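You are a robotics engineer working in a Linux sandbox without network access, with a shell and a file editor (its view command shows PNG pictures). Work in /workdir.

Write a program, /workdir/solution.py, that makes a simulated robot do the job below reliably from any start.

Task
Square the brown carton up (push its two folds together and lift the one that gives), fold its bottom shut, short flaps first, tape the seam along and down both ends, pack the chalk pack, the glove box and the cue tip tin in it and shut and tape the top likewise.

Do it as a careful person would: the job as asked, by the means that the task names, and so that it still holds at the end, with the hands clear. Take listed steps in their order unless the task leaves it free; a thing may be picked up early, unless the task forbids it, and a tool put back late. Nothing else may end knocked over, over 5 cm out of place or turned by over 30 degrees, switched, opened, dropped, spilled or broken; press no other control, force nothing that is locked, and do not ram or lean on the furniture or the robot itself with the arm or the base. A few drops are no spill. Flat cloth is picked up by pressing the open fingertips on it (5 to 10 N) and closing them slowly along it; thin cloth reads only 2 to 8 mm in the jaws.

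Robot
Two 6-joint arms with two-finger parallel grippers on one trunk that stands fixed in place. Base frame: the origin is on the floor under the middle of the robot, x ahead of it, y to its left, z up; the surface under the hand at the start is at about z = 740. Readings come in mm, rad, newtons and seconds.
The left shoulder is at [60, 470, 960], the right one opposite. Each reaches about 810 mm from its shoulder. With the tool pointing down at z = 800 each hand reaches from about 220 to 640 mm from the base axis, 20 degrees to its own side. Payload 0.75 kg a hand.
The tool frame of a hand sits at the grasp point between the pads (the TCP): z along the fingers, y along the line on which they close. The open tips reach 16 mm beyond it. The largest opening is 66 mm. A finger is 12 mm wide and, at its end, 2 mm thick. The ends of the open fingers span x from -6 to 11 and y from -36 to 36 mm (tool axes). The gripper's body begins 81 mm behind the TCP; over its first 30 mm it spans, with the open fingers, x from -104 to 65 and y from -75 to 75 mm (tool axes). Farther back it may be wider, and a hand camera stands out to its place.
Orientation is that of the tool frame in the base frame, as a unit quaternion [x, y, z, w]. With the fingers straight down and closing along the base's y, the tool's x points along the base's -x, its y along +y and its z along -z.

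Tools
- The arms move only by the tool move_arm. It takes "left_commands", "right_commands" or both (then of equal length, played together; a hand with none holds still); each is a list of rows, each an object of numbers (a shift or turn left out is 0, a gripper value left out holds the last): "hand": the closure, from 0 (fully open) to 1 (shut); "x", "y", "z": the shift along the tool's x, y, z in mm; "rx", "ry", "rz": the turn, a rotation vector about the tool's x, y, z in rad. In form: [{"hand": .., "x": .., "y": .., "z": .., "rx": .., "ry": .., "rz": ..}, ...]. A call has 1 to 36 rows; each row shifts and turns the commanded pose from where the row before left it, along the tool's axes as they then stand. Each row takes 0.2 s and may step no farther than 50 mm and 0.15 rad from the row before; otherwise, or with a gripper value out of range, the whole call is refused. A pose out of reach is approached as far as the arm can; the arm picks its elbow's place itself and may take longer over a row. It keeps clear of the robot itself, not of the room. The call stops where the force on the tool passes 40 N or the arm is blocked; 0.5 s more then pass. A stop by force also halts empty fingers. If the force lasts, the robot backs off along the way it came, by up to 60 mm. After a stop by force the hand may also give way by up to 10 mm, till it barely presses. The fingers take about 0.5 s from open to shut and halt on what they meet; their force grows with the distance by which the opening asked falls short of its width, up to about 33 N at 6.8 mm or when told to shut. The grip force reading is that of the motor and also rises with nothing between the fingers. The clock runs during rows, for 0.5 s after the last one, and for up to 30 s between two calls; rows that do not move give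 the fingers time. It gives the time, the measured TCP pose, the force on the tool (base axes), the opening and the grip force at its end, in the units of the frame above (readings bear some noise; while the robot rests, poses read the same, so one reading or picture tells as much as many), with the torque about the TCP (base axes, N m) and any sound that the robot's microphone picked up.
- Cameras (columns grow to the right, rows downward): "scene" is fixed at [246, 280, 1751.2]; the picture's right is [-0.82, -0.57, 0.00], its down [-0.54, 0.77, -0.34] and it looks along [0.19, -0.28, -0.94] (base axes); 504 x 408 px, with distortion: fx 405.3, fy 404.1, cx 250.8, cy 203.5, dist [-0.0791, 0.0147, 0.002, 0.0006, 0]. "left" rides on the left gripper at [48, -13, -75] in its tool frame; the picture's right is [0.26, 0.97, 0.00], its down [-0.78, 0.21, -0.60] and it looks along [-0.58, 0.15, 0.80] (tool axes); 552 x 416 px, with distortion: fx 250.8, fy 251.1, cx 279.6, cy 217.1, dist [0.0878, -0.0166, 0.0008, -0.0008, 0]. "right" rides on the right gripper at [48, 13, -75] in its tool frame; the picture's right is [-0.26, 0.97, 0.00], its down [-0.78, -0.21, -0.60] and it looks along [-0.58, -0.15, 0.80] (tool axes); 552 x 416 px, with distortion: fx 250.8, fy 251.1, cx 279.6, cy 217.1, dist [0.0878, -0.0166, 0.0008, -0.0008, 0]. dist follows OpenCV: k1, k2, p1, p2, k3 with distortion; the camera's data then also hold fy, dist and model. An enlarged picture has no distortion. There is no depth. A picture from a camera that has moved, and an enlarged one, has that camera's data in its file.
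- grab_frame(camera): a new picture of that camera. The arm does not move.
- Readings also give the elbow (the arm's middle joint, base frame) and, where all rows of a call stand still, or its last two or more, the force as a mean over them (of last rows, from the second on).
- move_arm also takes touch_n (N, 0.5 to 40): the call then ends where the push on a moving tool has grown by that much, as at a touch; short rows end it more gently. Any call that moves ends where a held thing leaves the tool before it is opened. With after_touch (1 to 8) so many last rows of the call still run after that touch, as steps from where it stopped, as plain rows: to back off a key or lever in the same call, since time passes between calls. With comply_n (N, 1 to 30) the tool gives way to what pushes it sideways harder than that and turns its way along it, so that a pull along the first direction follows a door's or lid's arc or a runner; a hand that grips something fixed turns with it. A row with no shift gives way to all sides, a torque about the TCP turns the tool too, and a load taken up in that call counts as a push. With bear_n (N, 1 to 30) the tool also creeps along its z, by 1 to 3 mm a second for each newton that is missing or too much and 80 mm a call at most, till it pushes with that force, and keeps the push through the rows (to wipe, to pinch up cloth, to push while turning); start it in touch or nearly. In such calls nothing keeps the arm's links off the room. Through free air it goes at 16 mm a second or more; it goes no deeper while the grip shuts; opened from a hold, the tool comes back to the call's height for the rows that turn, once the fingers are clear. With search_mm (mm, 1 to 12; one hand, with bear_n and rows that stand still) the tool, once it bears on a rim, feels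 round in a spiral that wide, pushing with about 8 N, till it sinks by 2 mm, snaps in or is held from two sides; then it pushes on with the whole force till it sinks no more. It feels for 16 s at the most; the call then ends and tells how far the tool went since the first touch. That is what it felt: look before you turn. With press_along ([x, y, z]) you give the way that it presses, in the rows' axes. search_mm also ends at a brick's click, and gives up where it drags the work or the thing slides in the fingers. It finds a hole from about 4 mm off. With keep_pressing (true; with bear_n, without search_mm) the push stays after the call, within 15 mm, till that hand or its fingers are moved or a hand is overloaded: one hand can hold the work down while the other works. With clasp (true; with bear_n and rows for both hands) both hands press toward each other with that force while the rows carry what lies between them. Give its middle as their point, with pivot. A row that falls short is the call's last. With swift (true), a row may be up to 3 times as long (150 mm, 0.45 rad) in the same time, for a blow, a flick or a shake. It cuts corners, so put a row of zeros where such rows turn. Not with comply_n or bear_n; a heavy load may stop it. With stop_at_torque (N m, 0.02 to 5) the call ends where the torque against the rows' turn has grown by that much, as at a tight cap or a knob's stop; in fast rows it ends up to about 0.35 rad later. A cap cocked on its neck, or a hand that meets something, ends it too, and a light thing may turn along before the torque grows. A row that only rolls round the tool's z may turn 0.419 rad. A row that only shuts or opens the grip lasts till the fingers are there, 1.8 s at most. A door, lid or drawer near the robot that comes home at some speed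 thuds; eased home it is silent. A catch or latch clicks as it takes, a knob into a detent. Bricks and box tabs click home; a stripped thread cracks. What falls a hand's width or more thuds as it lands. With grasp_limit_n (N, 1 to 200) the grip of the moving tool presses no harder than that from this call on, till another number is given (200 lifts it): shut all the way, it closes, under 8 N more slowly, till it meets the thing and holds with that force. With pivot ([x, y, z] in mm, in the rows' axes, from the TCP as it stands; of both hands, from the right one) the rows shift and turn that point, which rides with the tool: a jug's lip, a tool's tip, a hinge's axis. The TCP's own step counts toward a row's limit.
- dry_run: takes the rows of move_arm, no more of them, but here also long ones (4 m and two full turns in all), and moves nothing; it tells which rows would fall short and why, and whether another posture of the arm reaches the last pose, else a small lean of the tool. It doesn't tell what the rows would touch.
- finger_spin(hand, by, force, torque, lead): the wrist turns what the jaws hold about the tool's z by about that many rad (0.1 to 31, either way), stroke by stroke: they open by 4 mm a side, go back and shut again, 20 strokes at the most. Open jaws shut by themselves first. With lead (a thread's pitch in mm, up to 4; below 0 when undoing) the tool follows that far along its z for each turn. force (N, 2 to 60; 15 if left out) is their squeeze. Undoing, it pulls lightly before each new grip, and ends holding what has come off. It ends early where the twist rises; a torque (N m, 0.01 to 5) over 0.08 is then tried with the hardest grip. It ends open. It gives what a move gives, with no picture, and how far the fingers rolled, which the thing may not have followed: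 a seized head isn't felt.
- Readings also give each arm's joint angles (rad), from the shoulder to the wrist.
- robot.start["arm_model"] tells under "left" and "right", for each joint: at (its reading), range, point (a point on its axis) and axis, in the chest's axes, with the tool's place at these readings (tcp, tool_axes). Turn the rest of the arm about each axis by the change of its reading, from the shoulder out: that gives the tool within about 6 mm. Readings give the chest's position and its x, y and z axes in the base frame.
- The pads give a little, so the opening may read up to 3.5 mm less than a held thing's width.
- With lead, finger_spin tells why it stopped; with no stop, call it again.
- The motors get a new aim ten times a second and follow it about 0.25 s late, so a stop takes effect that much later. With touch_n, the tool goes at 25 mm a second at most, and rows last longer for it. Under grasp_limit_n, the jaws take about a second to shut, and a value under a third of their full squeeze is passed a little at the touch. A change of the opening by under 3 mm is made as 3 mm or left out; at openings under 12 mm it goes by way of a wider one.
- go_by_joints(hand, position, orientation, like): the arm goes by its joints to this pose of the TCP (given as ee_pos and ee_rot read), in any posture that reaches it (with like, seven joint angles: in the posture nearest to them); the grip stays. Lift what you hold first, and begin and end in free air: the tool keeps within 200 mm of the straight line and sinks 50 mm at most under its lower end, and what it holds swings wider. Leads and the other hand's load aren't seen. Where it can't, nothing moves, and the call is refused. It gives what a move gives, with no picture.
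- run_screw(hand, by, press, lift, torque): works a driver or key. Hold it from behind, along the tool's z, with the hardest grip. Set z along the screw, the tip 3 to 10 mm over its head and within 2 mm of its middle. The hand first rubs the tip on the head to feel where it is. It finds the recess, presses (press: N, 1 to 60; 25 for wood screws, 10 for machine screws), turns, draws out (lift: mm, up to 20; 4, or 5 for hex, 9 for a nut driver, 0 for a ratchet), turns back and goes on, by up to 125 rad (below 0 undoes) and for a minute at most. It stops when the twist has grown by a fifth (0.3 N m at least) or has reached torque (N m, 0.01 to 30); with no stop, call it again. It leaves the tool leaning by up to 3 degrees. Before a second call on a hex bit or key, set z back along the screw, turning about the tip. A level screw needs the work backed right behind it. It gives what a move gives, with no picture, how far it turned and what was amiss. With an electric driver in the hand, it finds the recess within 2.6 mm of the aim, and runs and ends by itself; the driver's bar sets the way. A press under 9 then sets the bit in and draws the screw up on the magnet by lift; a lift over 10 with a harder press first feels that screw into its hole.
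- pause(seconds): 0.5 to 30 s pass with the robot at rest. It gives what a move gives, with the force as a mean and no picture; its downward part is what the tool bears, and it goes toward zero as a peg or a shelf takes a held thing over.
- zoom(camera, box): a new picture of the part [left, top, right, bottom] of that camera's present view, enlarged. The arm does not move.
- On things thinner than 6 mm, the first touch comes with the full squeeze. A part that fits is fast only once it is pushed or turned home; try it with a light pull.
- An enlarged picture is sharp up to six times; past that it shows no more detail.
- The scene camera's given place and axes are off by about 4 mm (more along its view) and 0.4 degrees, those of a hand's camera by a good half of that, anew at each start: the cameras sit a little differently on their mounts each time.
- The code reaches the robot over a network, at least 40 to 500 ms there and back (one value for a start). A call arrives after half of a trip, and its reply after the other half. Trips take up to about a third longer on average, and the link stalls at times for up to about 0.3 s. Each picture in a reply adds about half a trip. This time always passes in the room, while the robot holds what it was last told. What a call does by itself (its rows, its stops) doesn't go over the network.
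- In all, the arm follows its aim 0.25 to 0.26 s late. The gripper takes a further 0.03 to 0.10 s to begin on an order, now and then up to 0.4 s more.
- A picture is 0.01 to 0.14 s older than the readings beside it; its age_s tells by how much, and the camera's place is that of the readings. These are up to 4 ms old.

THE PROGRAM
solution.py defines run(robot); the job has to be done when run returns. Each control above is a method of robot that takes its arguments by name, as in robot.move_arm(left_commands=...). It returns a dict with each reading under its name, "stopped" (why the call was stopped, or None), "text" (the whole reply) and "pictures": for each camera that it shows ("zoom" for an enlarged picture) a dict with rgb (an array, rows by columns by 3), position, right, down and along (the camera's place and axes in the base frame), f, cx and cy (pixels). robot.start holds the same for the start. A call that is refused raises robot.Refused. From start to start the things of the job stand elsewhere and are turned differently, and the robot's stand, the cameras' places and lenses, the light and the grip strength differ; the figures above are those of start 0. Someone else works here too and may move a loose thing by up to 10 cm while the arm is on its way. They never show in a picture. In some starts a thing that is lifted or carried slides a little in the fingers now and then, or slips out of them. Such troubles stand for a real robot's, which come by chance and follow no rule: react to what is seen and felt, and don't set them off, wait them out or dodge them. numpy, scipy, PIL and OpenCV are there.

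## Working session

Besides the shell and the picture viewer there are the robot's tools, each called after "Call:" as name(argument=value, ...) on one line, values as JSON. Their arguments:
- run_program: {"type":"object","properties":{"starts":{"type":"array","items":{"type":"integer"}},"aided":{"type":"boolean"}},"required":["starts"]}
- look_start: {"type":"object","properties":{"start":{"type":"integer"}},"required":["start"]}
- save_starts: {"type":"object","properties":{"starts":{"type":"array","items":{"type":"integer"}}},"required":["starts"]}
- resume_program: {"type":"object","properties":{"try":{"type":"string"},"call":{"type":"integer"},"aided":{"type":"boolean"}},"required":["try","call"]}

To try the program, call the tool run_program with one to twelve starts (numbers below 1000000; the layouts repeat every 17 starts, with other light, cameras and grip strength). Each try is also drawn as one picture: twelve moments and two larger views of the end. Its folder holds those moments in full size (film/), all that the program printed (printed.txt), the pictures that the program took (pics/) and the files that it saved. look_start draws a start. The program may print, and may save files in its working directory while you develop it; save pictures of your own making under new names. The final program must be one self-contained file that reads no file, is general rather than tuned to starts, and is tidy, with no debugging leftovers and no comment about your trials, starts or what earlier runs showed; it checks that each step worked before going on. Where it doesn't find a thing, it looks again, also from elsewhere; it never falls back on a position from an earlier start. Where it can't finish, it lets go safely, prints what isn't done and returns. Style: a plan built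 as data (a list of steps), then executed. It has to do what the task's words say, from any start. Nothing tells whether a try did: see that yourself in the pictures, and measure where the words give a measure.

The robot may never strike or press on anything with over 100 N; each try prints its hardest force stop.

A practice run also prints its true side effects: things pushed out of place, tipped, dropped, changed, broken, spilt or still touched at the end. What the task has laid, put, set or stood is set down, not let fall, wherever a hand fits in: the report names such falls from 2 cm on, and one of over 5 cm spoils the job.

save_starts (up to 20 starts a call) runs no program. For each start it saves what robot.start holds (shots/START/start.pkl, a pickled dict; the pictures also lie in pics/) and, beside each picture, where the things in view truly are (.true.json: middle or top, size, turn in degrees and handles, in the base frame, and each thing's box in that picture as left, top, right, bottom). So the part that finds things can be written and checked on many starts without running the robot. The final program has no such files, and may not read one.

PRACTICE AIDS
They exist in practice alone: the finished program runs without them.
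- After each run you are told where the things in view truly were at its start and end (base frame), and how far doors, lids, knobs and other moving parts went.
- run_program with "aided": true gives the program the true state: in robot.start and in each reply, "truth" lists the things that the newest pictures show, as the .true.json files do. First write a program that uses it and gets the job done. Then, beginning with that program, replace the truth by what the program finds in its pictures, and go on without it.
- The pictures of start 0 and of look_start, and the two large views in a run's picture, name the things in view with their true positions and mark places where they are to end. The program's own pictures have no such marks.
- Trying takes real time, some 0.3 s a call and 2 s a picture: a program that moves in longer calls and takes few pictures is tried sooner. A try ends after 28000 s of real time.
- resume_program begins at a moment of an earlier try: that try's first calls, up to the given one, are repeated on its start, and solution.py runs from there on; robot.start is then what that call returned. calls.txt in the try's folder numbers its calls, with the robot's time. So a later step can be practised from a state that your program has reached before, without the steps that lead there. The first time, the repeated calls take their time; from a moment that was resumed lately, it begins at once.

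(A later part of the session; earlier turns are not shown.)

```bash
cd /workdir && cat src/p7_tape.py
```

```text
# ---------------------------------------------------------------- the tape gun

ROLLER = np.array([142.0, -51, GUN_MIDDLE])
HANDLE_WIDTH = 24
GUN_ROOM = 16
FREE_TABLE = np.array([470.0, -490, TABLE])
PADS = np.array([0, 0, 12.0])
HOISTING = ((60, 160, 8), (-2, 55, 3), (0, 0, 3), (10, 120, 3), (30, 230, 4), (10, 290, 4))
LAYING_DOWN = ((90, 280, 18), (140, 226, 24), (104, 200, 22), (64, 167, 18), (29, 118, 14), (7, 61, 9), (0, 15, 4), (0, -1, 3),
               (-2, 45, 3), (-7, 130, 3))
RIGHTING = Aim(np.array([480.0, -450, 1010]), frame(leaning(Y, 30), -Y), at=PADS)


@dataclass
class Mount:
    """How the gun sits in the right hand's tool frame."""
    axes: np.ndarray
    origin: np.ndarray

    @property
    def droop(self):
        return np.degrees(np.arctan2(self.axes[2, 0], self.axes[0, 0]))

    def moved(self, droop=0.0, twist=0.0, slide=ZERO):
        """The gun turned between the pads, twisted against them about its roller's axis, and slid."""
        R = turn(-Y * droop) @ turn(self.axes[:, 2] * twist)
        return Mount(R @ self.axes, PADS + R @ (self.origin + self.axes @ slide - PADS))


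def mount_gun(job, mount):
    arm = job.arms["right"]
    job.held["right"], job.mount = GUN, mount
    arm.weight, arm.weight_at = 4.0, mount.origin + mount.axes @ [10, -5, GUN_MIDDLE]
    arm.carried = np.array([[154, -51, 4], [154, -51, 53], [36, 63, 4], [36, 63, 53], [90, 9, 4], [90, 9, 53]]) \
        @ mount.axes.T + mount.origin


def holding_gun(job, roller, ahead, lean, twist=0, push=ZERO):
    """The aim that has the roller there, rolling against `ahead` with the handle leaning that way."""
    down, right, mount = leaning(ahead, lean), cross(ahead, Z), job.mount.moved(twist=twist)
    axes = np.column_stack([down, cross(right, down), right])
    return Aim(roller, axes @ mount.axes.T, push, 1, mount.origin + mount.axes @ ROLLER)


def handle_path(job, pose, stops):
    """Aims over the lying gun's handle, as (forth, up, lean).

    The wrist's stop lies about in line with the gun, so they may be a little askew, best to the side on which it tapes.
    """
    arm, handle = job.arms["right"], turn(Z * pose[2]) @ HANDLE + [pose[0], pose[1], TABLE]

    def path(askew):
        ahead = heading(pose[2] + askew)
        return [Aim(handle + ahead * forth + Z * up, frame(leaning(ahead, lean), ahead), grip=1, at=PADS)
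                for forth, up, lean in stops]

    def merit(askew):
        aims = path(askew)
        return min(arm.ease(aims), 3) - abs(askew) / 10 + 2 * (arm.joints_for(aims[0])[5] < 0)

    return path(max(range(-16, 17, 2), key=merit))


def wind_wrist(job, goal):
    """Makes a long turn of the wrist, if the goal needs one, with the gun hanging low over the free table."""
    rolls = job.arms["right"].q[5], job.arms["right"].joints_for(goal)[5]
    if abs(rolls[1] - rolls[0]) > 2.6:
        q = inverse("right", FREE_TABLE + [65, 0, 275], frame(-Z, Y))
        for roll_angle in rolls:
            job.travel(right=Aim(*forward("right", np.append(q[:5], roll_angle))))


def lies_at(pose, place):
    return norm(pose[:2] - place[:2]) < 35 and abs(wrap(pose[2] - place[2])) < 22


def tip_gun_over(job, pose):
    """Pushes the gun that stands on its roll over onto a side, towards the free part of the table."""
    foot, side = np.array([pose[0], pose[1], TABLE]), heading(pose[2] + 90)
    side = side * np.sign(side @ (FREE_TABLE - foot))
    outwards = unit((foot - shoulder("right")) * [1, 1, 0])
    paths = [[Aim(foot + side * forth + Z * up, frame(leaning(outwards, lean), side * sense), grip=1, at=Z * 16)
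              for forth, up in ((-60, 190), (-55, 66), (0, 99), (32, 108), (-10, 190))] for lean in (0, 10, 20) for sense in (1, -1)]
    hover, *push = max(paths, key=lambda path: min(job.arms["right"].ease(path), 8))
    job.travel(right=hover)
    job.move((15, 6, 6, 20), right=push)


def locate_gun(job):
    """Finds the tape gun lying and tells which way up. Where someone else has put it is its home from then on."""
    for views in job.surveys("right"):
        seen = find_thing(views, [GUN] if job.gun_home is None else [GUN, UPTURNED_GUN, GUN_ON_EDGE], job.things)
        if seen and seen.name == GUN_ON_EDGE:
            job.gun_rest = None
            tip_gun_over(job, seen.pose)
        elif seen:
            if job.gun_home is None or job.gun_rest is not None and seen.name == GUN and not lies_at(seen.pose, job.gun_rest):
                job.gun_home = job.gun_rest = seen.pose
            job.things[seen.name] = seen.pose
            return seen.name
    raise Setback("the tape gun is not to be seen lying on the table")


def fetch_gun(job):
    """Finds the gun and, if its handle cannot be taken there, draws it by its roll onto the free part of the table."""
    for _ in range(4):
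        name = locate_gun(job)
        pose, carton = job.things[name], job.carton.shape()
        path = handle_path(job, pose, HOISTING)
        if job.arms["right"].ease(path) > 0 and carton.distance(path[2].tcp + HAND_POINTS @ path[2].R.T) > 5:
            return name
        start = on_table(KINDS[name].shape, pose).centres[0] + Z * 26
        path = drawing_path(job, "right", start, np.append(FREE_TABLE[:2] - [20, 0], start[2]), 12, [carton])
        if path is None:
            break
        job.gun_rest = None
        draw(job, "right", name, path)
    raise Setback("the tape gun lies out of reach")


def reach_for_gun(job):
    """Brings the open fingers round the gun's handle, looking twice on the way; tells which way up it lies."""
    for _ in range(4):
        name = fetch_gun(job)
        pose = job.things[name]
        job.travel(right=handle_path(job, pose, HOISTING)[0].but(grip=closure_for(55)))
        hover = job.arms["right"].aim
        if sighted(job, name, "right", hover.p):
            job.move(25, 2, right=handle_path(job, pose, HOISTING)[1].but(grip=None))
            if not has_moved(job.views(hover.p, 200, ["right"]), name, pose):
                job.things[name] = pose
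                job.move(8, 2, right=handle_path(job, pose, HOISTING)[2].but(-Z * UPTURNED_SAG * (name != GUN), grip=None))
                return name
            job.move(25, right=hover)
    raise Setback("the tape gun does not stay put")


def grasp_gun(job):
    """Takes the lying gun lightly by its handle; tells which way up it lies."""
    name, arm = reach_for_gun(job), job.arms["right"]
    miss = arm.aim.R.T @ arm.error() * [1, 0, 1]
    job.gun_rest = None
    job.grip("right", 1, 7, grasp_limit_n=16)
    if not holds(job, "right", HANDLE_WIDTH):
        release(job, "right", 55)
        raise Setback("the tape gun's handle is not between the fingers")
    axes = arm.aim.R.T @ frame(Z, arm.aim.R[:, 0])
    mount_gun(job, Mount(axes, PADS - axes @ HANDLE - miss).moved(72))
    return name


def hoist_gun(job, name):
    """Lifts the gun till it has swung into line with the fingers, an upturned one by the far side, and grips it hard."""
    job.move(20, right=handle_path(job, job.things[name], HOISTING)[3:])
    if name == UPTURNED_GUN:
        wind_wrist(job, RIGHTING)
        job.travel(right=RIGHTING)
    job.grip("right", 1, 3, grasp_limit_n=200)


def measure_gun(job):
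    """Looks along the gun with the hand's own camera to learn how it has settled in the grip."""
    if not holds(job, "right", HANDLE_WIDTH):
        raise Setback("the tape gun has slipped out of the hand")
    shape, views = Boxes.of(TAPE_ROLL + gun_handle(30)), [job.view("right")]
    p, R = job.arms["right"].pose()

    def build(x):
        mount = job.mount.moved(x[0], x[1], np.array(x[2:]))
        return shape.placed(R @ mount.axes, p + R @ mount.origin)

    fit = max((refine(views, build, WARM, [droop, 0, 0, 0, 0], (10, 2, 3, 1, 2), (14, 8, 4, 3), 4)
               for droop in range(-15, 16, 5)), key=lambda fit: fit.edges)
    if fit.edges < 25 or fit.share < 0.6:
        raise Setback("the tape gun is not to be seen in the hand")
    mount_gun(job, job.mount.moved(fit.x[0], 0, fit.x[2:]))
    if not 50 < job.mount.droop < 90:
        raise Setback("the tape gun hangs askew in the hand")


def lay_gun_down(job, place, lifted=True):
    """Lays the gun down at a place, or slides it there; lifted, it turns level in the grip once its roller meets the table."""
    hover, *arc, aim, near, clear = handle_path(job, place, LAYING_DOWN)
    if lifted:
        wind_wrist(job, hover)
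        job.travel(right=hover)
    job.move(15, right=arc if lifted else arc[-1])
    job.arms["right"].weight = 0.0
    job.move(6, 2, right=aim)
    release(job, "right", 55)
    job.move((10, 25), right=[near.but(grip=None), clear.but(grip=None)])


def gun_room(job, pose):
    """How far the gun, lying there, keeps from where the right hand works on the carton."""
    gun, c = on_table(KINDS[GUN].shape, pose), job.carton
    aim = lifter(c, c.skew).but(-c.axes[1] * 10)
    at_fold = gun.distance(aim.tcp + HAND_POINTS @ aim.R.T) if c.stance == LYING else np.inf
    return min(at_fold, -330 - gun.corners()[..., 1].max())


def gun_home(job):
    return job.gun_home


def gun_aside(job):
    """The gun's home or, if that is far off or in the way, a place nearer or to the right of it."""
    pivot = shoulder("right") * [1, 1, 0]
    span = job.gun_home - pivot
    span[:2] *= min(1, 525 / norm(span[:2]))
    places = [pivot + turn(-Z * angle) @ span - Z * angle for angle in (0, *range(8, 30, 3))]
    return places[0] if gun_room(job, places[0]) > GUN_ROOM else max(places, key=lambda place: min(gun_room(job, place), 45))


def put_gun(job, choose):
    """Sees to it that the gun lies at the chosen place, the right way up."""
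    arm = job.arms["right"]
    for _ in range(4):
        if "right" in job.held and holds(job, "right", HANDLE_WIDTH):
            lay_gun_down(job, choose(job))
        elif "right" in job.held:
            release(job, "right", 55)
        if locate_gun(job) == GUN and lies_at(job.things[GUN], choose(job)):
            job.gun_rest = job.things[GUN]
            return
        name, place = grasp_gun(job), choose(job)
        there = handle_path(job, place, LAYING_DOWN)[-4]
        if name == GUN and norm(there.p - arm.aim.p) < 200 and angle_between(there.R, arm.aim.R) < 35 and arm.ease([arm.aim, there]) > 0:
            lay_gun_down(job, place, lifted=False)
        else:
            hoist_gun(job, name)
    raise Setback("the tape gun does not come to its place")


def recover_gun(job):
    """Lays the gun down if it is in the hand, and fetches it if it has strayed."""
    if job.gun_home is not None and job.gun_rest is None:
        put_gun(job, gun_aside)


# ---------------------------------------------------------------- taping

# The roller's way: along the seam, over the shut flaps, the handle's lean, its twist in the grip, the push along and down.
# A firm push twists the handle by six degrees, till its tail lies against a finger.
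BESIDE_THE_CARTON = ((80, 0, 10, 0, 0, 0),)
DOWN_THE_FAR_END = ((146, 15, 30, 0, 0, 0), (142, -15, 22, 0, 0, 0), (134, -40, 15, 0, 0, 0))
STICKING_ON = ((126, -40, 17, 6, -6, 0),)
UP_THE_FAR_END = ((126, -20, 23, 6, -6, 0), (126, -4, 29, 6, -6, 0))
OVER_THE_FAR_EDGE = ((124, 5, 32, 6, -4, 2), (112, 12, 35, 6, -1, 6), (95, 12, 38, 6, -1, 11), (65, 12, 38, 6, -1, 11))
ALONG_THE_SEAM = ((-70, 12, 44, 6, -1, 11),)
ROUND_THE_NEAR_EDGE = ((-105, 12, 46, 6, -1, 11), (-112, 12, 47, 0, 0, 3), (-124, 10, 50, -1, 0, 1), (-133, 2, 53, -1, 0, 0),
                       (-135, -9, 56, -1, 0, 0), (-133, -14, 56, 0, 0, 0))
DOWN_THE_NEAR_END = ((-126, -31, 55, -6, 6, 0), (-126, -44, 55, -6, 6, 0))
CUTTING = ((-126, -44, 42, -6, 6, 0), (-126, -44, 33, -6, 6, 0))
CLEAR_OF_THE_END = ((-145, -42, 34, -1, 0, 0), (-150, -20, 36, -1, 0, 0), (-155, 30, 40, -1, 0, 0))
PULLING_OFF = ((-195, 50, 55, 0, 0, 0),)
PAST_THE_CORNER = ((-155, 30, 20, 0, 0, 0),)


def roller_aims(job, c, way, across=0):
    ahead = c.axes[0]
    return [holding_gun(job, c.point(along, across, c.crease + BOARD / 2 + height), ahead, lean, twist, ahead * forth - Z * down)
            for along, height, lean, twist, forth, down in way]


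def straddle(c, height, down=0.0, against=0.0):
    """The open left fingers, one on each long flap; they take up the roller's push, which would tip the carton."""
    way = heading(c.pose[2] - 27)
    return Aim(c.point(-32, 0, c.crease + BOARD / 2 + height), frame(leaning(way, 45), way),
               -0.9 * against * c.axes[0] - Z * down, 0, np.array([-5, 0, 16.0]))


def steadier(c, height, down=0.0, against=0.0):
    """The shut left fingers, on the seam behind the gun."""
    way = heading(c.pose[2] - 85)
    return Aim(c.point(50, 0, c.crease + BOARD / 2 + height), frame(leaning(way, 45), -way),
               -0.5 * against * c.axes[0] - Z * down, 1, np.array([5, 0, 16.0]))


def roll(job, c, way, holder=None, step=6):
    """Runs the roller along a way while the left hand holds the carton against it."""
    aims = roller_aims(job, c, way)
    left = {"left": [holder(c, 0, 19, aim.push @ c.axes[0]) for aim in aims]} if holder else {}
    job.move(step, right=aims, **left)


def lay_tape(job):
    """Shuts the long flaps with the left hand and runs the gun up the far end, along the seam and down the near end."""
    job.carton = facing(job.carton, X)
    wind_wrist(job, roller_aims(job, job.carton, BESIDE_THE_CARTON, -240)[0])
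    c = job.approach_carton(lambda c: {"left": straddle(c, 85), "right": roller_aims(job, c, BESIDE_THE_CARTON, -240)[0]})
    measure_gun(job)
    ahead, left = c.axes
    job.move((15, 7), left=[straddle(c, 50), straddle(c, 20, 9), straddle(c, 0, 18)])
    if job.arms["left"].error()[2] > 8:
        raise Setback("the long flaps do not shut")
    job.move(30, right=roller_aims(job, c, DOWN_THE_FAR_END, -120)[0])
    roll(job, c, DOWN_THE_FAR_END, straddle, (25, 15, 10))
    job.sounds = ""
    roll(job, c, STICKING_ON + UP_THE_FAR_END + OVER_THE_FAR_EDGE, straddle)
    if "rip" not in job.sounds:
        raise Setback("the tape has not taken hold of the far end")
    job.move((8, 10, 20, 30), left=[straddle(c, 0), straddle(c, 18), straddle(c, 50).but(left * 90),
                                    steadier(c, 90).but(left * 110 - ahead * 30)])
    roll(job, c, ALONG_THE_SEAM, step=8)
    job.move((30, 20, 6), left=[steadier(c, 70).but(left * 70), steadier(c, 15), steadier(c, 0), steadier(c, 0, 19)])
    roll(job, c, ROUND_THE_NEAR_EDGE + DOWN_THE_NEAR_END, steadier)
    roll(job, c, CUTTING, steadier)
    roll(job, c, CLEAR_OF_THE_END, steadier, (6, 12, 20))
    if "snap" not in job.sounds:
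        roll(job, c, PULLING_OFF, steadier, 15)
    job.move(30, right=roller_aims(job, c, PAST_THE_CORNER, -140) + roller_aims(job, c, BESIDE_THE_CARTON, -240))
    job.move((8, 25), left=[steadier(c, 0), steadier(c, 90).but(left * 60)])
    job.carton = replace(c, flaps=(90, 90, 90, 90), taped=True)


def taped_share(view, spots, left, normal):
    """The share of spots on a face's middle line that look more orange, on both sides of it, than the card beside them."""
    if unit(view.C - spots.mean(0)) @ normal < 0.25:
        return 0.0
    rgb = view.sample(view.project(spots[:, None] + np.array([-60, -50, 50, 60, -5, 5])[:, None] * left))
    orange = np.log(rgb[..., 0] / rgb[..., 2])
    return np.mean(orange[:, 4:].min(1) > np.median(orange[:, :4]) + 0.2)


def tape_spots(c):
    """Where the tape should show on the seam and on both ends, and the way that each of these faces."""
    parts = {"seam": (np.array([c.point(along, 0, c.crease + BOARD / 2) for along in range(-95, 96, 10)]), Z)}
    for name, s in (("near end", -1), ("far end", 1)):
        parts[name] = np.array([c.point(s * (LENGTH / 2 + BOARD), 0, c.crease - depth) for depth in range(10, 35, 4)]), s * c.axes[0]
    return parts


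def shows_taped_seam(job, c):
    spots, normal = tape_spots(c)["seam"]
    return any(taped_share(view, spots, c.axes[1], normal) > 0.85 for view in job.views(spots.mean(0), 200, SIDE))


def untaped_parts(job):
    """Looks at the seam and at both ends; names those where the tape does not lie."""
    job.carton = c = facing(job.locate_carton(), X)
    parts, left = tape_spots(c), c.axes[1]
    for rise, out in ((130, 100), (200, 140), (90, 120)):
        job.travel(left=gaze("left", c.point(115 + out, 200, c.crease + rise), c.point(100, 0, c.crease)),
                   right=gaze("right", c.point(-115 - out, -70, c.crease + rise + 80), c.point(-80, 0, c.crease)))
        views = job.views(job.carton_middle(), 200, SIDE)
        parts = {name: (spots, normal) for name, (spots, normal) in parts.items()
                 if max(taped_share(view, spots, left, normal) for view in views) < 0.85}
        if not parts:
            break
    return list(parts)


def tape_seam(job):
    carry(job, TAPING_POSE[job.carton.stance], 18)
    if "right" not in job.held:
        hoist_gun(job, grasp_gun(job))
    lay_tape(job)


def inspect_tape(job):
    """Lays another strip over the first if that does not cover the seam and both ends."""
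    if untaped_parts(job):
        tape_seam(job)
        put_gun(job, gun_aside)
        missing = untaped_parts(job)
        if missing:
            raise Setback("no tape on the " + " and the ".join(missing))
```

```bash
cd /workdir && cat src/p1_base.py
```

```text
"""Square up a flat carton, fold and tape its bottom, pack three things, fold and tape its top.

Lengths are in mm, forces in N, joint angles in rad and all other angles in degrees.
"""
from collections import namedtuple
from dataclasses import dataclass, field, replace
from functools import lru_cache
from itertools import product

import cv2
import numpy as np
from scipy.spatial.transform import Rotation

X, Y, Z = np.eye(3)
ZERO = np.zeros(3)
SIDE = {"left": 1, "right": -1}
TABLE = 740.0


class Setback(Exception):
    """A step did not go as it should."""


# ---------------------------------------------------------------- geometry

def cos(degrees):
    return np.cos(np.radians(degrees))


def sin(degrees):
    return np.sin(np.radians(degrees))


def norm(v):
    return float(np.linalg.norm(v))


def unit(v):
    return np.asarray(v, float) / norm(v)


def cross(a, b):
    return np.array([a[1] * b[2] - a[2] * b[1], a[2] * b[0] - a[0] * b[2], a[0] * b[1] - a[1] * b[0]])


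def heading(degrees):
    return np.array([cos(degrees), sin(degrees), 0.0])


def wrap(degrees, period=360):
    return (degrees + period / 2) % period - period / 2


def turn(vector):
    """The rotation by a rotation vector given in degrees."""
    return cv2.Rodrigues(np.radians(np.asarray(vector, float)))[0]


def angle_between(A, B):
    return np.degrees(np.arccos(np.clip((np.trace(A.T @ B) - 1) / 2, -1, 1)))


def frame(z, x):
    """The axes with the given z whose x is as near to the given one as can be."""
    z = unit(z)
    y = unit(cross(z, x))
    return np.column_stack([cross(y, z), y, z])


def leaning(towards, degrees):
    """The direction of fingers that point down and lean their tips that far towards a side."""
    return towards * sin(degrees) - Z * cos(degrees)


# ---------------------------------------------------------------- kinematics

UPPER_ARM, FOREARM, HAND = np.array([59.55, 0.0, 300.0]), 300.0, 199.7
JOINT_LOW = np.radians([-175, -104, 22, -175, 6, -175])
JOINT_HIGH = np.radians([175, 70, 178, 175, 126, 175])
JOINT_STIFFNESS = np.array([80.0, 450, 350, 60, 90, 15])
JOINT_FRICTION = np.array([0.004, 0.0095, 0.009, 0.004, 0.004, 0.007])
JOINT_SAG = np.array([0, 0.002, 0.002, 0, 0, 0])


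def shoulder(hand):
    return np.array([60.0, 470.0 * SIDE[hand], 960.0])


def about_y(a):
    c, s = np.cos(a), np.sin(a)
    return np.array([[c, 0, s], [0, 1, 0], [-s, 0, c]])


def about_z(a):
    c, s = np.cos(a), np.sin(a)
    return np.array([[c, -s, 0], [s, c, 0], [0, 0, 1]])


def chain(hand, q):
    """The tool's place and axes, and a point on each joint's axis with that axis."""
    waist = about_z(q[0])
    forearm = waist @ about_y(q[1] + q[2])
    rolled = forearm @ about_z(q[3])
    R = rolled @ about_y(q[4]) @ about_z(q[5])
    base = shoulder(hand)
    elbow = base + waist @ about_y(q[1]) @ UPPER_ARM
    wrist = elbow + FOREARM * forearm[:, 2]
    axes = [Z, waist[:, 1], waist[:, 1], forearm[:, 2], rolled[:, 1], R[:, 2]]
    return wrist + HAND * R[:, 2], R, [base, base, elbow, wrist, wrist, wrist], axes


def forward(hand, q):
    return chain(hand, q)[:2]


def inverse(hand, p, R):
    """The joint angles for a tool pose; out of reach, the elbow leaves its range."""
    d = p - HAND * R[:, 2] - shoulder(hand)
    upper, crook = norm(UPPER_ARM), np.arctan2(UPPER_ARM[0], UPPER_ARM[2])
    bend = np.arccos(np.clip((d @ d - upper ** 2 - FOREARM ** 2) / (2 * upper * FOREARM), -1, 1))
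    inner = np.arctan2(FOREARM * np.sin(bend), upper + FOREARM * np.cos(bend))
    arm = [np.arctan2(d[1], d[0]), np.arctan2(norm(d[:2]), d[2]) - inner - crook, bend + crook]
    M = (about_z(arm[0]) @ about_y(arm[1] + arm[2])).T @ R
    return np.array(arm + [np.arctan2(M[1, 2], M[0, 2]), np.arccos(np.clip(M[2, 2], -1, 1)), np.arctan2(M[2, 1], -M[2, 0])])


def joint_margin(q):
    return np.degrees(min((q - JOINT_LOW).min(), (JOINT_HIGH - q).min()))


@dataclass
class Aim:
    """Where the tool's point `at` is to be, the tool's axes, its push there and its closure."""
    p: np.ndarray
    R: np.ndarray
    push: np.ndarray = field(default_factory=ZERO.copy)
    grip: float = None
    at: np.ndarray = field(default_factory=ZERO.copy)

    @property
    def tcp(self):
        return self.p - self.R @ self.at

    def but(self, shift=ZERO, **changes):
        return replace(self, p=self.p + shift, **changes)

    def towards(self, other, t):
        p = self.tcp + self.R @ other.at
        R = self.R @ Rotation.from_rotvec(Rotation.from_matrix(self.R.T @ other.R).as_rotvec() * t).as_matrix()
        return Aim(p + (other.p - p) * t, R, self.push + (other.push - self.push) * t, other.grip, other.at)

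    def rows_to(self, other, step):
        span = max(norm(other.tcp - self.tcp) / step, angle_between(self.R, other.R) / 7,
                   norm(other.push - self.push) / 3, 1)
        return int(np.ceil(span - 1e-6))


class Arm:
    """One arm: turns true tool poses and pushes into rows for its soft, slightly misread joints."""

    def __init__(self, hand, reading):
        self.hand = hand
        self.offset = np.zeros(6)
        self.lag = np.zeros(6)
        self.weight, self.weight_at = 0.0, ZERO
        self.carried = np.zeros((0, 3))
        self.read(reading)
        self.restart()

    def read(self, reading):
        h = self.hand
        self.read_pose = np.array(reading[h + "_ee_pos"], float), Rotation.from_quat(reading[h + "_ee_rot"]).as_matrix()
        self.read_q = inverse(h, *self.read_pose)
        self.opening = reading[h + "_opening"]

    def restart(self):
        """Go on from where the arm stands, as the robot does after a stop."""
        self.command = self.read_pose
        self.q = self.read_q + self.offset
        self.aim = Aim(*self.pose())

    def trim(self, offset):
        self.q = self.q + offset - self.offset
        self.aim = Aim(*forward(self.hand, self.q))
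        self.offset = offset

    def pose(self):
        return forward(self.hand, self.read_q + self.offset)

    def error(self):
        p, R = self.pose()
        return p + R @ self.aim.at - self.aim.p

    def margin(self, q):
        return joint_margin(q - self.offset)

    def joints_for(self, aim):
        return inverse(self.hand, aim.tcp, aim.R)

    def ease(self, aims):
        """How far, in degrees, a path keeps from the joints' limits and from jumps of the wrist."""
        q = self.joints_for(aims[0])
        worst = self.margin(q)
        for a, b in zip(aims, aims[1:]):
            n = a.rows_to(b, 40)
            for k in range(1, n + 1):
                if worst < 0:
                    return worst
                last, q = q, self.joints_for(a.towards(b, k / n))
                worst = min(worst, self.margin(q), 45 - np.degrees(np.abs(q - last).max()))
        return worst

    def row(self, aim):
        q = self.joints_for(aim)
        if self.margin(q) < -3 or np.abs(q - self.q).max() > 0.8:
            raise Setback(f"the {self.hand} arm cannot reach {np.round(aim.tcp)}")
        self.lag = np.clip(self.lag + (q - self.q) / 0.003, -1, 1)
        self.q, self.aim = q, aim
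        p, R, points, axes = chain(self.hand, q)
        torque = np.array([axis @ (cross(aim.p - point, aim.push) + cross(p + R @ self.weight_at - point, Z * self.weight))
                           for point, axis in zip(points, axes)]) / 1000
        p, R = forward(self.hand, q - self.offset - JOINT_SAG + JOINT_FRICTION * self.lag + torque / JOINT_STIFFNESS)
        p0, R0 = self.command
        shift, spin = R0.T @ (p - p0), Rotation.from_matrix(R0.T @ R).as_rotvec()
        shift *= 49.5 / max(49.5, norm(shift))
        spin *= 0.149 / max(0.149, norm(spin))
        self.command = p0 + R0 @ shift, R0 @ Rotation.from_rotvec(spin).as_matrix()
        row = dict(zip(("x", "y", "z", "rx", "ry", "rz"), map(float, [*shift, *spin])))
        if aim.grip is not None:
            row["hand"] = float(aim.grip)
        return row
```

```bash
cd /workdir && cat src/p3_job.py src/p4_steps.py
```

```text
# ---------------------------------------------------------------- moving and looking

def mirrored(*points):
    return [(x, s * y, z) for x, y, z in points for s in (1, -1)]


HAND_POINTS = np.array(mirrored((-6, 35, 16), (11, 35, 16), (0, 41, -3), (0, 49, -25), (0, 62, -65), (22, 75, -85),
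                                (-22, 75, -85), (-60, 30, -85), (-104, 30, -85), (-104, 30, -130), (65, 30, -72),
                                (0, 35, -200)), float)
LOOKOUTS = {"left": ((265, 235), (345, 300), (225, 170)), "right": ((265, -325), (345, -380), (225, -235))}
WORK_SPOT = np.array([410.0, -50, 820])


def camera_mount(hand):
    """The place and the axes (right, down, along) of a hand's camera in its tool frame."""
    s = SIDE[hand]
    return np.array([48.0, -13 * s, -75]), frame([-0.577, 0.153 * s, 0.802], [0.256 * s, 0.967, 0])


def camera_aim(hand, eye, target, roll):
    """The aim that puts a hand's camera at `eye` with the target in the part of the picture clear of the fingers."""
    place, axes = camera_mount(hand)
    R = frame(target - eye, cross(Z, target - shoulder(hand))) @ turn(Z * roll) @ turn(-X * 17) @ axes.T
    return Aim(eye - R @ place, R, grip=0)


def gaze(hand, eye, target):
    """An aim within reach that looks at the target from about `eye`."""
    homewards = unit((shoulder(hand) - eye) * [1, 1, 0])
    aims = [camera_aim(hand, eye + homewards * back, target, roll)
            for back in (0, 25, 50, 80) for roll in (0, 25, -25, 50, -50, 75, -75)]
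    return max(aims, key=lambda aim: min(joint_margin(inverse(hand, aim.p, aim.R)), 6))


def room_left(points, floor, back=630):
    """How far points keep from the floor height, the leaflet at the back, the wall on the left and the robot's platform."""
    x, y, z = points.T
    return min((z - floor).min(), (back + 0.3 * (z - TABLE) - x).min(), (610 - y).min(), np.maximum(x - 200, z - 835).min())


class Job:
    """The robot, its arms and what is known of the things on the table."""

    def __init__(self, robot):
        self.robot = robot
        self.arms = {hand: Arm(hand, robot.start) for hand in SIDE}
        self.trims = {"scene": np.zeros(6), "left": np.zeros(12), "right": np.zeros(12)}
        self.greys = {camera: [] for camera in self.trims}
        self.scene = None
        self.carton = Carton(LYING, np.array([400.0, -60, 0]), 2.0)
        self.things = {}
        self.packed, self.offered = [], set()
        self.grasp = self.mount = self.gun_home = self.gun_rest = None
        self.held = {}
        self.sounds = ""

    def take(self, reply):
        if "left_ee_pos" in reply:
            for arm in self.arms.values():
                arm.read(reply)
        self.sounds += f" {reply.get('heard') or ''}"
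        return reply

    def wait(self, seconds):
        self.take(self.robot.pause(seconds=seconds))

    def play(self, paths, **options):
        """Runs one aim a row for each hand given; a stop on the way is a setback."""
        n = max(map(len, paths.values()))
        for first in range(0, n, 36):
            try:
                rows = {hand + "_commands": [self.arms[hand].row(path[min(i, len(path) - 1)])
                                             for i in range(first, min(n, first + 36))] for hand, path in paths.items()}
                stopped = self.take(self.robot.move_arm(**rows, **options))["stopped"]
            except (Setback, self.robot.Refused) as trouble:
                stopped = str(trouble)
            if stopped:
                for hand in paths:
                    self.arms[hand].restart()
                raise Setback(f"a move was stopped: {stopped}")

    def move(self, step=35, hold=0, **aims):
        """Straight moves through the aims of one hand or of both in step; `step` is in mm a row, per leg."""
        aims = {hand: v if isinstance(v, list) else [v] for hand, v in aims.items()}
        steps = step if isinstance(step, tuple) else (step,)
        paths, here = {hand: [] for hand in aims}, {hand: self.arms[hand].aim for hand in aims}
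        for leg in range(max(map(len, aims.values()))):
            there = {hand: v[min(leg, len(v) - 1)] for hand, v in aims.items()}
            n = max(here[hand].rows_to(there[hand], steps[min(leg, len(steps) - 1)]) for hand in aims)
            for hand in aims:
                paths[hand] += [here[hand].towards(there[hand], k / n) for k in range(1, n + 1)]
            here = there
        self.play({hand: path + path[-1:] * hold for hand, path in paths.items()})

    def grip(self, hand, closure, rows=4, **options):
        self.play({hand: [self.arms[hand].aim.but(grip=closure)] * rows}, **options)

    def hand_points(self, hand, q):
        p, R = forward(hand, q)
        return p + np.vstack([HAND_POINTS, self.arms[hand].carried]) @ R.T

    def route(self, hand, goal, others):
        """A path by the joints to the goal, raised as far as it takes to keep clear of everything."""
        arm, carton = self.arms[hand], self.carton.shape()
        start, end = arm.q, arm.joints_for(goal)
        if arm.margin(end) < -3:
            raise Setback(f"the {hand} arm cannot reach {np.round(goal.tcp)}")

        def clearance(q):
            points = self.hand_points(hand, q)
            apart = np.linalg.norm(points[:, None] - others, axis=2).min(initial=999) - 60
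            return min(room_left(points, TABLE + 50), carton.distance(points) - 10, apart)

        def raised(q, lift):
            return q - lift * np.array([0, 1, -0.4, 0, 0, 0])

        def fill(stops):
            path = []
            for a, b in zip(stops, stops[1:]):
                poses = [Aim(*forward(hand, a + (b - a) * t)) for t in np.linspace(0, 1, 9)]
                span = max(max(norm(v.p - u.p) / 36, angle_between(u.R, v.R) / 7) for u, v in zip(poses, poses[1:]))
                n = int(np.ceil(max(8 * span, np.abs(b - a).max() / 0.2, 1)))
                path += [a + (b - a) * k / n for k in range(1, n + 1)]
            return path

        enough, best = min(20, clearance(start) - 2, clearance(end) - 2), (-np.inf, [])
        for up, over in ((0, 0), (0, 0.2), (0.2, 0), (0.2, 0.2), (0, 0.45), (0.45, 0), (0.45, 0.45), (0.75, 0.75)):
            path = fill([start] + [raised(start, up)] * bool(up) + [raised(end, over)] * bool(over) + [end])
            best = max(best, (min(map(clearance, path)), path), key=lambda option: option[0])
            if best[0] >= enough:
                break
        return [Aim(*forward(hand, q), grip=goal.grip) for q in best[1][:-1]] + [goal]

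    def travel(self, **goals):
        """Free moves of one hand or both to their goals."""
        still = [self.hand_points(hand, arm.q) for hand, arm in self.arms.items() if hand not in goals]
        others = np.vstack(still + [np.zeros((0, 3))])
        self.play({hand: self.route(hand, goal, others) for hand, goal in goals.items()})

    def free_hands(self):
        return [hand for hand in SIDE if hand not in self.held]

    def look_out(self, target=WORK_SPOT, choice=0):
        height = min(target[2] + 390, 1240)
        goals = {hand: gaze(hand, np.array([*LOOKOUTS[hand][choice], height]), target) for hand in self.free_hands()}
        goals = {hand: goal for hand, goal in goals.items()
                 if np.abs(self.arms[hand].joints_for(goal) - self.arms[hand].q).max() > 0.05}
        if goals:
            self.travel(**goals)

    def view(self, camera, box=None):
        """A new view from a camera, whole or enlarged."""
        if box is None:
            picture = self.take(self.robot.grab_frame(camera=camera))["pictures"][camera]
            grey = table_grey(picture["rgb"])
            self.greys[camera] += [] if grey is None else [grey]
        else:
            picture = self.take(self.robot.zoom(camera=camera, box=box))["pictures"]["zoom"]
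        white = np.median(self.greys[camera] or [np.full(3, 135.0)], 0)
        view = View(camera, picture, white, self.arms[camera].read_q if camera in SIDE else None)
        view.C, view.R = view.corrected(self.trims[camera])
        if camera == "scene" and box is None:
            self.scene = view
        return view

    def views(self, target, radius, hands):
        """Views from the hands as they stand, and from the scene camera enlarged round the target."""
        middle = self.scene.project(target)
        half = radius * self.scene.f / norm(target - self.scene.C) * self.scene.size / self.scene.size[1]
        low, high = np.maximum(middle - half, 0), np.minimum(middle + half, self.scene.size)
        scene = [self.view("scene", [int(v) for v in (*low, *high)])] if (high - low > 20).all() else []
        return scene + [self.view(hand) for hand in hands]

    def carton_middle(self):
        c = self.carton
        if c.stance == LYING:
            return c.point(0, -75 * cos(c.skew), TABLE + 75 * sin(c.skew))
        return c.point(0, 0, c.crease - 40)

    def glance_at_carton(self):
        """The carton as it shows from where the hands are, or None."""
        return find_carton(self.views(self.carton_middle(), 250, self.free_hands()), self.carton)

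    def locate_carton(self):
        for choice in range(3):
            self.look_out(self.carton_middle(), choice)
            found = self.glance_at_carton()
            if found:
                self.carton = found
                return found
        raise Setback("the carton is not to be seen as it should be")

    def approach_carton(self, hovers):
        """Brings the hands to their hovers by the carton and makes sure that it is still there."""
        before = self.carton
        self.travel(**hovers(before))
        found = self.glance_at_carton()
        if found is None or norm(found.pose - before.pose) > 4:
            if norm(self.locate_carton().pose - before.pose) > 8:
                raise Setback("the carton has been moved")
            self.travel(**hovers(self.carton))
        return self.carton

    def surveys(self, hand):
        """Views of one hand's side of the table, from place after place."""
        middle = np.array([470.0, 200 if hand == "left" else -460, TABLE])
        for dx, dy, height in ((-120, 0, 380), (-20, 110, 330), (-170, -90, 330), (-80, -70, 300), (-160, 150, 300), (-60, -200, 380)):
            eye = middle + [dx, dy * SIDE[hand], height]
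            self.travel(**{hand: gaze(hand, eye, middle + [0, dy * SIDE[hand] / 2, 0])})
            yield self.views(middle, 270, [hand])

    def locate(self, names):
        """Finds things that are to be packed, looking until all are seen."""
        missing = list(names)
        for views in self.surveys("left"):
            for name in list(missing):
                found = find_thing(views, [name], self.things)
                if found:
                    self.things[name] = found.pose
                    missing.remove(name)
            if not missing:
                return
        raise Setback("not to be seen: " + ", ".join(missing))

    def withdraw(self):
        """Takes all pushes off and backs the hands out along their fingers and upwards."""
        for hand, arm in self.arms.items():
            aim = Aim(*arm.pose())
            if aim.p[2] > TABLE + 300:
                continue
            for back, up in ((50, 70), (0, 90), (80, 20), (30, 20)):
                path = [aim, aim.but(Z * up / 4 - aim.R[:, 2] * back / 2), aim.but(Z * up - aim.R[:, 2] * back)]
                if arm.ease(path) > 0:
                    self.move(12, **{hand: path})
                    break


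# ---------------------------------------------------------------- calibration

def survey_postures(job, hand, count, random):
    """Varied, safe postures from which a hand's camera sees the flat carton, in a short order."""
    arm, target, found = job.arms[hand], job.carton_middle(), []
    for _ in range(20000):
        rise = random.uniform(38, 90)
        line = heading(random.uniform(0, 360)) * cos(rise) + Z * sin(rise)
        aim = camera_aim(hand, target + line * random.uniform(260, 400), target, random.uniform(0, 360))
        q = arm.joints_for(aim)
        points = job.hand_points(hand, q)
        if arm.margin(q) > 9 and abs(q[3]) < 2.3 and room_left(points, TABLE + 60) > 30 \
                and (points[:, 1] * SIDE[hand]).min() > -160:
            found.append((q, aim))
            if len(found) == count:
                break
    q = arm.q
    while found:
        found.sort(key=lambda option: np.abs((option[0] - q) * [2, 2, 2, 1, 1, 0.6]).max())
        q, aim = found.pop(0)
        yield aim


def calibrate(job):
    """Looks at the flat carton from many sides to learn how far joints and cameras are misread."""
    random = np.random.default_rng(len(job.greys["left"]))
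    aside = {hand: gaze(hand, np.array([260.0, 520 * s, 1120]), np.array([400, 380 * s, TABLE])) for hand, s in SIDE.items()}
    job.travel(**aside)
    job.view("scene")

    def overview():
        views = [job.view("scene")] + job.views(job.carton_middle(), 300, ())
        found = find_carton(views, job.carton)
        if not found:
            job.look_out()
            found = job.glance_at_carton()
            job.travel(**aside)
        if not found:
            raise Setback("the flat carton is not to be seen")
        return views[-1], found

    scene, job.carton = overview()
    shape = job.carton.shape()
    seen = [(scene, refine([scene], lambda x: job.carton.given(x).shape(), CARD, job.carton.numbers(),
                           (10, 10, 5) + (0.01,) * 5).matches[0])]
    for hand in SIDE:
        own = []
        for aim in survey_postures(job, hand, 18, random):
            job.travel(**{hand: aim})
            view = job.view(hand)
            match = edges_of(view, shape)
            own += [(view, match)] if match else []
        job.travel(**{hand: aside[hand]})
        if len(own) < 9:
            raise Setback(f"the {hand} camera saw too little of the carton")
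        seen += own
    if norm(overview()[1].pose - job.carton.pose) > 3:
        raise Setback("the carton was moved during the survey")
    pose, trims, residual = fit_trims(*zip(*seen), job.carton)
    if residual > 0.45:
        raise Setback("the views of the carton disagree")
    job.carton.pose, job.trims = pose, trims
    for hand, arm in job.arms.items():
        arm.trim(np.radians(trims[hand][6:]))
```

```bash
cd /workdir && cat src/p9_plan.py; cat tools/b.sh; cat tools/mk.sh; cat dev/wrap.py dev/a.py; wc src/*
```

```text
# ---------------------------------------------------------------- the plan

Step = namedtuple("Step", "title action arguments")

PLAN = [Step(title, action, arguments) for title, action, *arguments in (
    ("learn how the arms and cameras are misread", calibrate),
    ("clear the work area", clear_work_area),
    ("square the carton up", square),
    ("stand it bottom up", tumble, onto_its_top, Carton(INVERTED, FOLDING_POSE)),
    ("fold the bottom's short flaps", fold_short_flaps, 155),
    ("fold the bottom's long flaps", fold_long_flaps),
    ("tape the bottom", tape_seam),
    ("lay the tape gun down", put_gun, gun_aside),
    ("check the bottom's tape", inspect_tape),
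    ("stand it on its bottom", tumble, onto_its_bottom, Carton(UPRIGHT, PACKING_POSE)),
    ("spread the top's long flaps", spread_long_flaps),
    ("pack the chalk pack", pack, CHALK, -30, -30, 0),
    ("pack the glove box", pack, GLOVE, 30, -29, 0),
    ("pack the cue tip tin", pack, TIN, 42, 42, 11),
    ("fold the top's short flaps", fold_short_flaps, 148),
    ("fold the top's long flaps", fold_long_flaps),
    ("tape the top", tape_seam),
    ("lay the tape gun down", put_gun, gun_aside),
    ("check the top's tape", inspect_tape),
    ("have the tape gun back in its place", put_gun, gun_home),
    ("take the hands clear", Job.look_out),
)]
ATTEMPTS = 4


def succeeds(job, title, action, *arguments):
    try:
        action(job, *arguments)
        return True
    except (Setback, job.robot.Refused, ValueError) as trouble:
        print(f"Setback while trying to {title}: {trouble}")
        return False


def let_go(job):
    """Backs the hands out and lays down whatever they still hold."""
    for title, action in (("back out", Job.withdraw), ("set a thing down", set_down), ("lay the tape gun down", recover_gun)):
        any(succeeds(job, title, action) for _ in range(2))


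def carry_out(job, step):
    for _ in range(ATTEMPTS):
        if succeeds(job, step.title, step.action, *step.arguments):
            return True
        let_go(job)
    return False


def run(robot):
    job = Job(robot)
    for i, step in enumerate(PLAN):
        if not carry_out(job, step):
            succeeds(job, PLAN[-1].title, PLAN[-1].action)
            print("Not done: " + "; ".join(later.title for later in PLAN[i:]))
            return
    print("The carton is packed and taped.")
#!/bin/bash
cd /workdir; tools/l.sh "^---|==|Setback|GAVE|EXC|STOP|SHORT|REJECT|ASTRAY|mount|SOUND.*(snap|thud)|trims|None" 150 | sed -E 's/^== ([0-9]+) [a-z].* t=([0-9]+) #([0-9]+)/[\1 #\3]/; s/SOUND heard [0-9.]+//; s/ trims [0-9]+ (res [0-9.]+).*/\1/' | tr '\n' ' ' | sed -E 's/(---|Setback|carton #|STOP|ASTRAY)/\n\1/g; s/ +/ /g'; echo
#!/bin/bash
# mk.sh [python lines appended]
cd /workdir; cat src/p*.py dev/wrap.py dev/resume.py > solution.py; for l in "$@"; do if [ -f "$l" ]; then cat "$l"; else echo "$l"; fi >> solution.py; done; python3 -c "import ast;ast.parse(open('solution.py').read())"

# ======================= dev wrapper
import pickle, base64, io, time, zlib, traceback
np.set_printoptions(precision=1, suppress=True, linewidth=220)
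_log=open('log.txt','a'); T={}; J=[None]; NC=[0]
def print(*a): _log.write(' '.join(str(x) for x in a)+'\n'); _log.flush()
class Proxy:
    def __init__(s,r): s._r=r; s.start=r.start; s.Refused=r.Refused; s.t=r.start.get('clock',0); s.last=r.start
    def __getattr__(s,n):
        f=getattr(s._r,n)
        def g(**k):
            t0=s.t; r=f(**k); NC[0]+=1; s.t=r.get('clock',s.t)
            if 'left_ee_pos' in r: s.last=r
            if r.get('truth'):
                for t in r['truth']: T[t['name']]=dict(t,n=NC[0])
            for key in r:
                if ('sound' in key or 'heard' in key) and r[key]: print('  SOUND',key,s.t,str(r[key])[:100])
            odd=[l for l in r.get('text','').splitlines() if l.strip() and l.split(':')[0] not in r and 'picture' not in l[:30]]
            if odd: open('texts.txt','a').write(f"#{NC[0]} {n} {' | '.join(odd)[:600]}\n")
            if n=='move_arm' and not r.get('stopped') and s.t-t0<0.2*max(len(k.get(h+'_commands',[])) for h in SIDE): print('  SHORT',s.t-t0,r['text'][:900])
            if r.get('stopped'): print('  STOP',s.t,r['stopped'][:250])
            return r
        return g
class _P(pickle.Pickler):
    def persistent_id(s,o):
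        if isinstance(o,Proxy): return 'robot'
        if isinstance(o,View): return 'none'
        if isinstance(o,type) and globals().get(o.__name__) is o: return 'c'+o.__name__
class _U(pickle.Unpickler):
    def persistent_load(s,i): return s.robot if i=='robot' else None if i=='none' else globals()[i[1:]]
def dump(job,i):
    b=io.BytesIO(); _P(b).dump(job); open('states.txt','a').write(f'{i} {NC[0]} {job.robot.t} {base64.b64encode(zlib.compress(b.getvalue())).decode()}\n')
def tstate():
    s=''; c=T.get('brown carton'); n=max([t['n'] for t in T.values()]+[0])
    for k,t in sorted(T.items(),key=lambda v:v[0].split()[::-1]):
        if 'now' in t and t['n']>=n-3 and abs(t['now'])>0.9:
            w=k.split()[2:]; s+=f" {''.join(x[0] if x!='bottom' else 'B' for x in w[:-1])}{'W' if w[-1]=='wall' else ''}={t['now']:.0f}"
    for k in ITEMS:
        t=T.get(k); f=T.get('brown carton')
        if t and f and t['n']>=n-3 and t['centre'][1]<90 and J[0].carton.stance==UPRIGHT:
            s+=f" {k[:2]}{np.r_[J[0].carton.local(np.array(t['centre'])),t['centre'][2]].round()}"
    return s
def tpose(c):
    n=max([t['n'] for t in T.values()]+[0]); g=lambda k:T[k] if k in T and T[k]['n']>=n-3 else None
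    f=g('brown carton')
    if not f: return None
    if c.stance==LYING: return np.array([*f['centre'][:2],c.pose[2]+wrap(f['yaw']+90-c.pose[2],180)])
    yaw=c.pose[2]+wrap(f['yaw']-c.pose[2],180); w=heading(yaw+90); p=np.array(f['centre'],float); p=p+w*76.75*np.sign((c.point(0,0,0)-p)@w)
    return np.array([p[0],p[1],yaw])
def show(tag,hands=SIDE):
    j=J[0]
    for h in hands:
        a=j.arms[h]; print(f"  {tag} t={j.robot.t:.0f} {h[0]} aim{a.aim.p} err{a.error()} re{angle_between(a.pose()[1],a.aim.R):.1f} F{np.array(j.robot.last[h+'_ft_force'])} op{a.opening}")
def snap(tag,target=None,radius=200):
    j=J[0]; j.views(j.carton_middle() if target is None else target,radius,()); t=tpose(j.carton)
    print(f'  {tag} t={j.robot.t:.0f} #{NC[0]}',None if t is None else t,'tilt',T.get('brown carton',{}).get('tilt'),tstate())
_refine=refine; LASTFIT=[None]
def refine(*a,**k): LASTFIT[0]=_refine(*a,**k); return LASTFIT[0]
def fs(): f=LASTFIT[0]; return f'n{f.edges} s{f.share:.2f} d{f.doubt[:3].max():.1f}' if f else ''
_find_carton=find_carton
def find_carton(views,e):
    c=_find_carton(views,e); x=LASTFIT[0].x; t=tpose(e.given(x))
    print(f'  carton #{NC[0]}',x,fs(),'' if c else 'REJECT','err',None if t is None else x[:3]-t,tstate()); return c
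_find_thing=find_thing
def find_thing(views,names,g):
    LASTFIT[0]=None; s=_find_thing(views,names,g); name=s.name if s else names[0]; t=T.get('red tape gun' if 'gun' in name else name)
    if t and name==UPTURNED_GUN: t=dict(t,centre=list(np.array(t['centre'])+turn(Z*t['yaw'])@[-152,0,0]),yaw=t['yaw']+180)
    if t and name==GUN_ON_EDGE: t=dict(t,centre=list(np.array(t['centre'])+turn(Z*t['yaw'])@[37,0,0]))
    x=s.pose if s else None
    print(f'  {name} #{NC[0]}',x,f'm{s.merit/1000:.0f}' if s else fs(),'err',None if x is None or t is None else np.r_[x[:2]-t['centre'][:2],wrap(x[2]-t['yaw'],KINDS[name].period or 1e-6)],'' if x is not None else t and np.array(t['centre'])); return s
_fit_trims=fit_trims
def fit_trims(views,m,c):
    r=_fit_trims(views,m,c); t=tpose(c); print('  trims',len(views),f'res {r[2]:.2f}','err',None if t is None else r[0]-t,r[1]['left'][6:],r[1]['right'][6:]); return r
import json
_view=Job.view
def view(s,camera,box=None):
    v=_view(s,camera,box); open('views.txt','a').write(json.dumps([NC[0],camera,np.median(s.greys[camera] or [np.full(3,135.)],0).tolist(),None if v.joints is None else v.joints.tolist(),v.C.tolist(),v.R.tolist()])+'\n'); return v
Job.view=view
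FIRST,LAST=0,99
def run(robot):
    px=Proxy(robot); first=0
    if robot.start.get('clock',0)>0:
        first,NC[0],_,b=RESUME; u=_U(io.BytesIO(zlib.decompress(base64.b64decode(b)))); u.robot=px; job=u.load(); [job.__dict__.setdefault(k,v) for k,v in Job(px).__dict__.items()]; job.view('scene')
    else: job=Job(px)
    J[0]=job
    for i,step in list(enumerate(PLAN))[first:LAST+1]:
        dump(job,i); print(f'== {i} {step.title} t={px.t:.0f} #{NC[0]}')
        try: ok=carry_out(job,step) if RETRY else step.action(job,*step.arguments) or True
        except Exception: print(" <".join(f.name for f in traceback.extract_tb(__import__("sys").exc_info()[2])[1:]),"\nEXC",traceback.format_exc().splitlines()[-1]); return
        if not ok: print('GAVE UP'); return
    dump(job,i+1); print(f'== end t={px.t:.0f} #{NC[0]}')
RETRY=False
_travel=Job.travel
def travel(s,**g):
    _travel(s,**g)
    for h in g:
        a=s.arms[h]; e=norm(a.error()); r=angle_between(a.pose()[1],a.aim.R)
        if e>13 or r>2.5: print(f'  ASTRAY {h} #{NC[0]} {a.error()} {r:.1f}',np.degrees(a.read_q).round())
Job.travel=travel
_mg=measure_gun
def measure_gun(job):
    try: _mg(job)
    finally: print('  mount droop',round(job.mount.droop),fs(),'op',job.arms['right'].opening)
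_roll=roll
def roll(job,c,way,holder=None,step=6):
    _roll(job,c,way,holder,step); print('  roll',way[-1][:3],job.arms['right'].error(),job.arms['left'].error(),job.arms['right'].opening)
RETRY=True; ATTEMPTS=2
  231  1025  7945 src/p1_base.py
  510  3176 24134 src/p2_see.py
  237  1417 11532 src/p3_job.py
   66   315  2827 src/p4_steps.py
  242  1413 10674 src/p5_items.py
  326  2046 15396 src/p6_carton.py
  370  2295 17283 src/p7_tape.py
   68   390  3209 src/p8_pack.py
   63   281  2386 src/p9_plan.py
 2113 12358 95386 total
```

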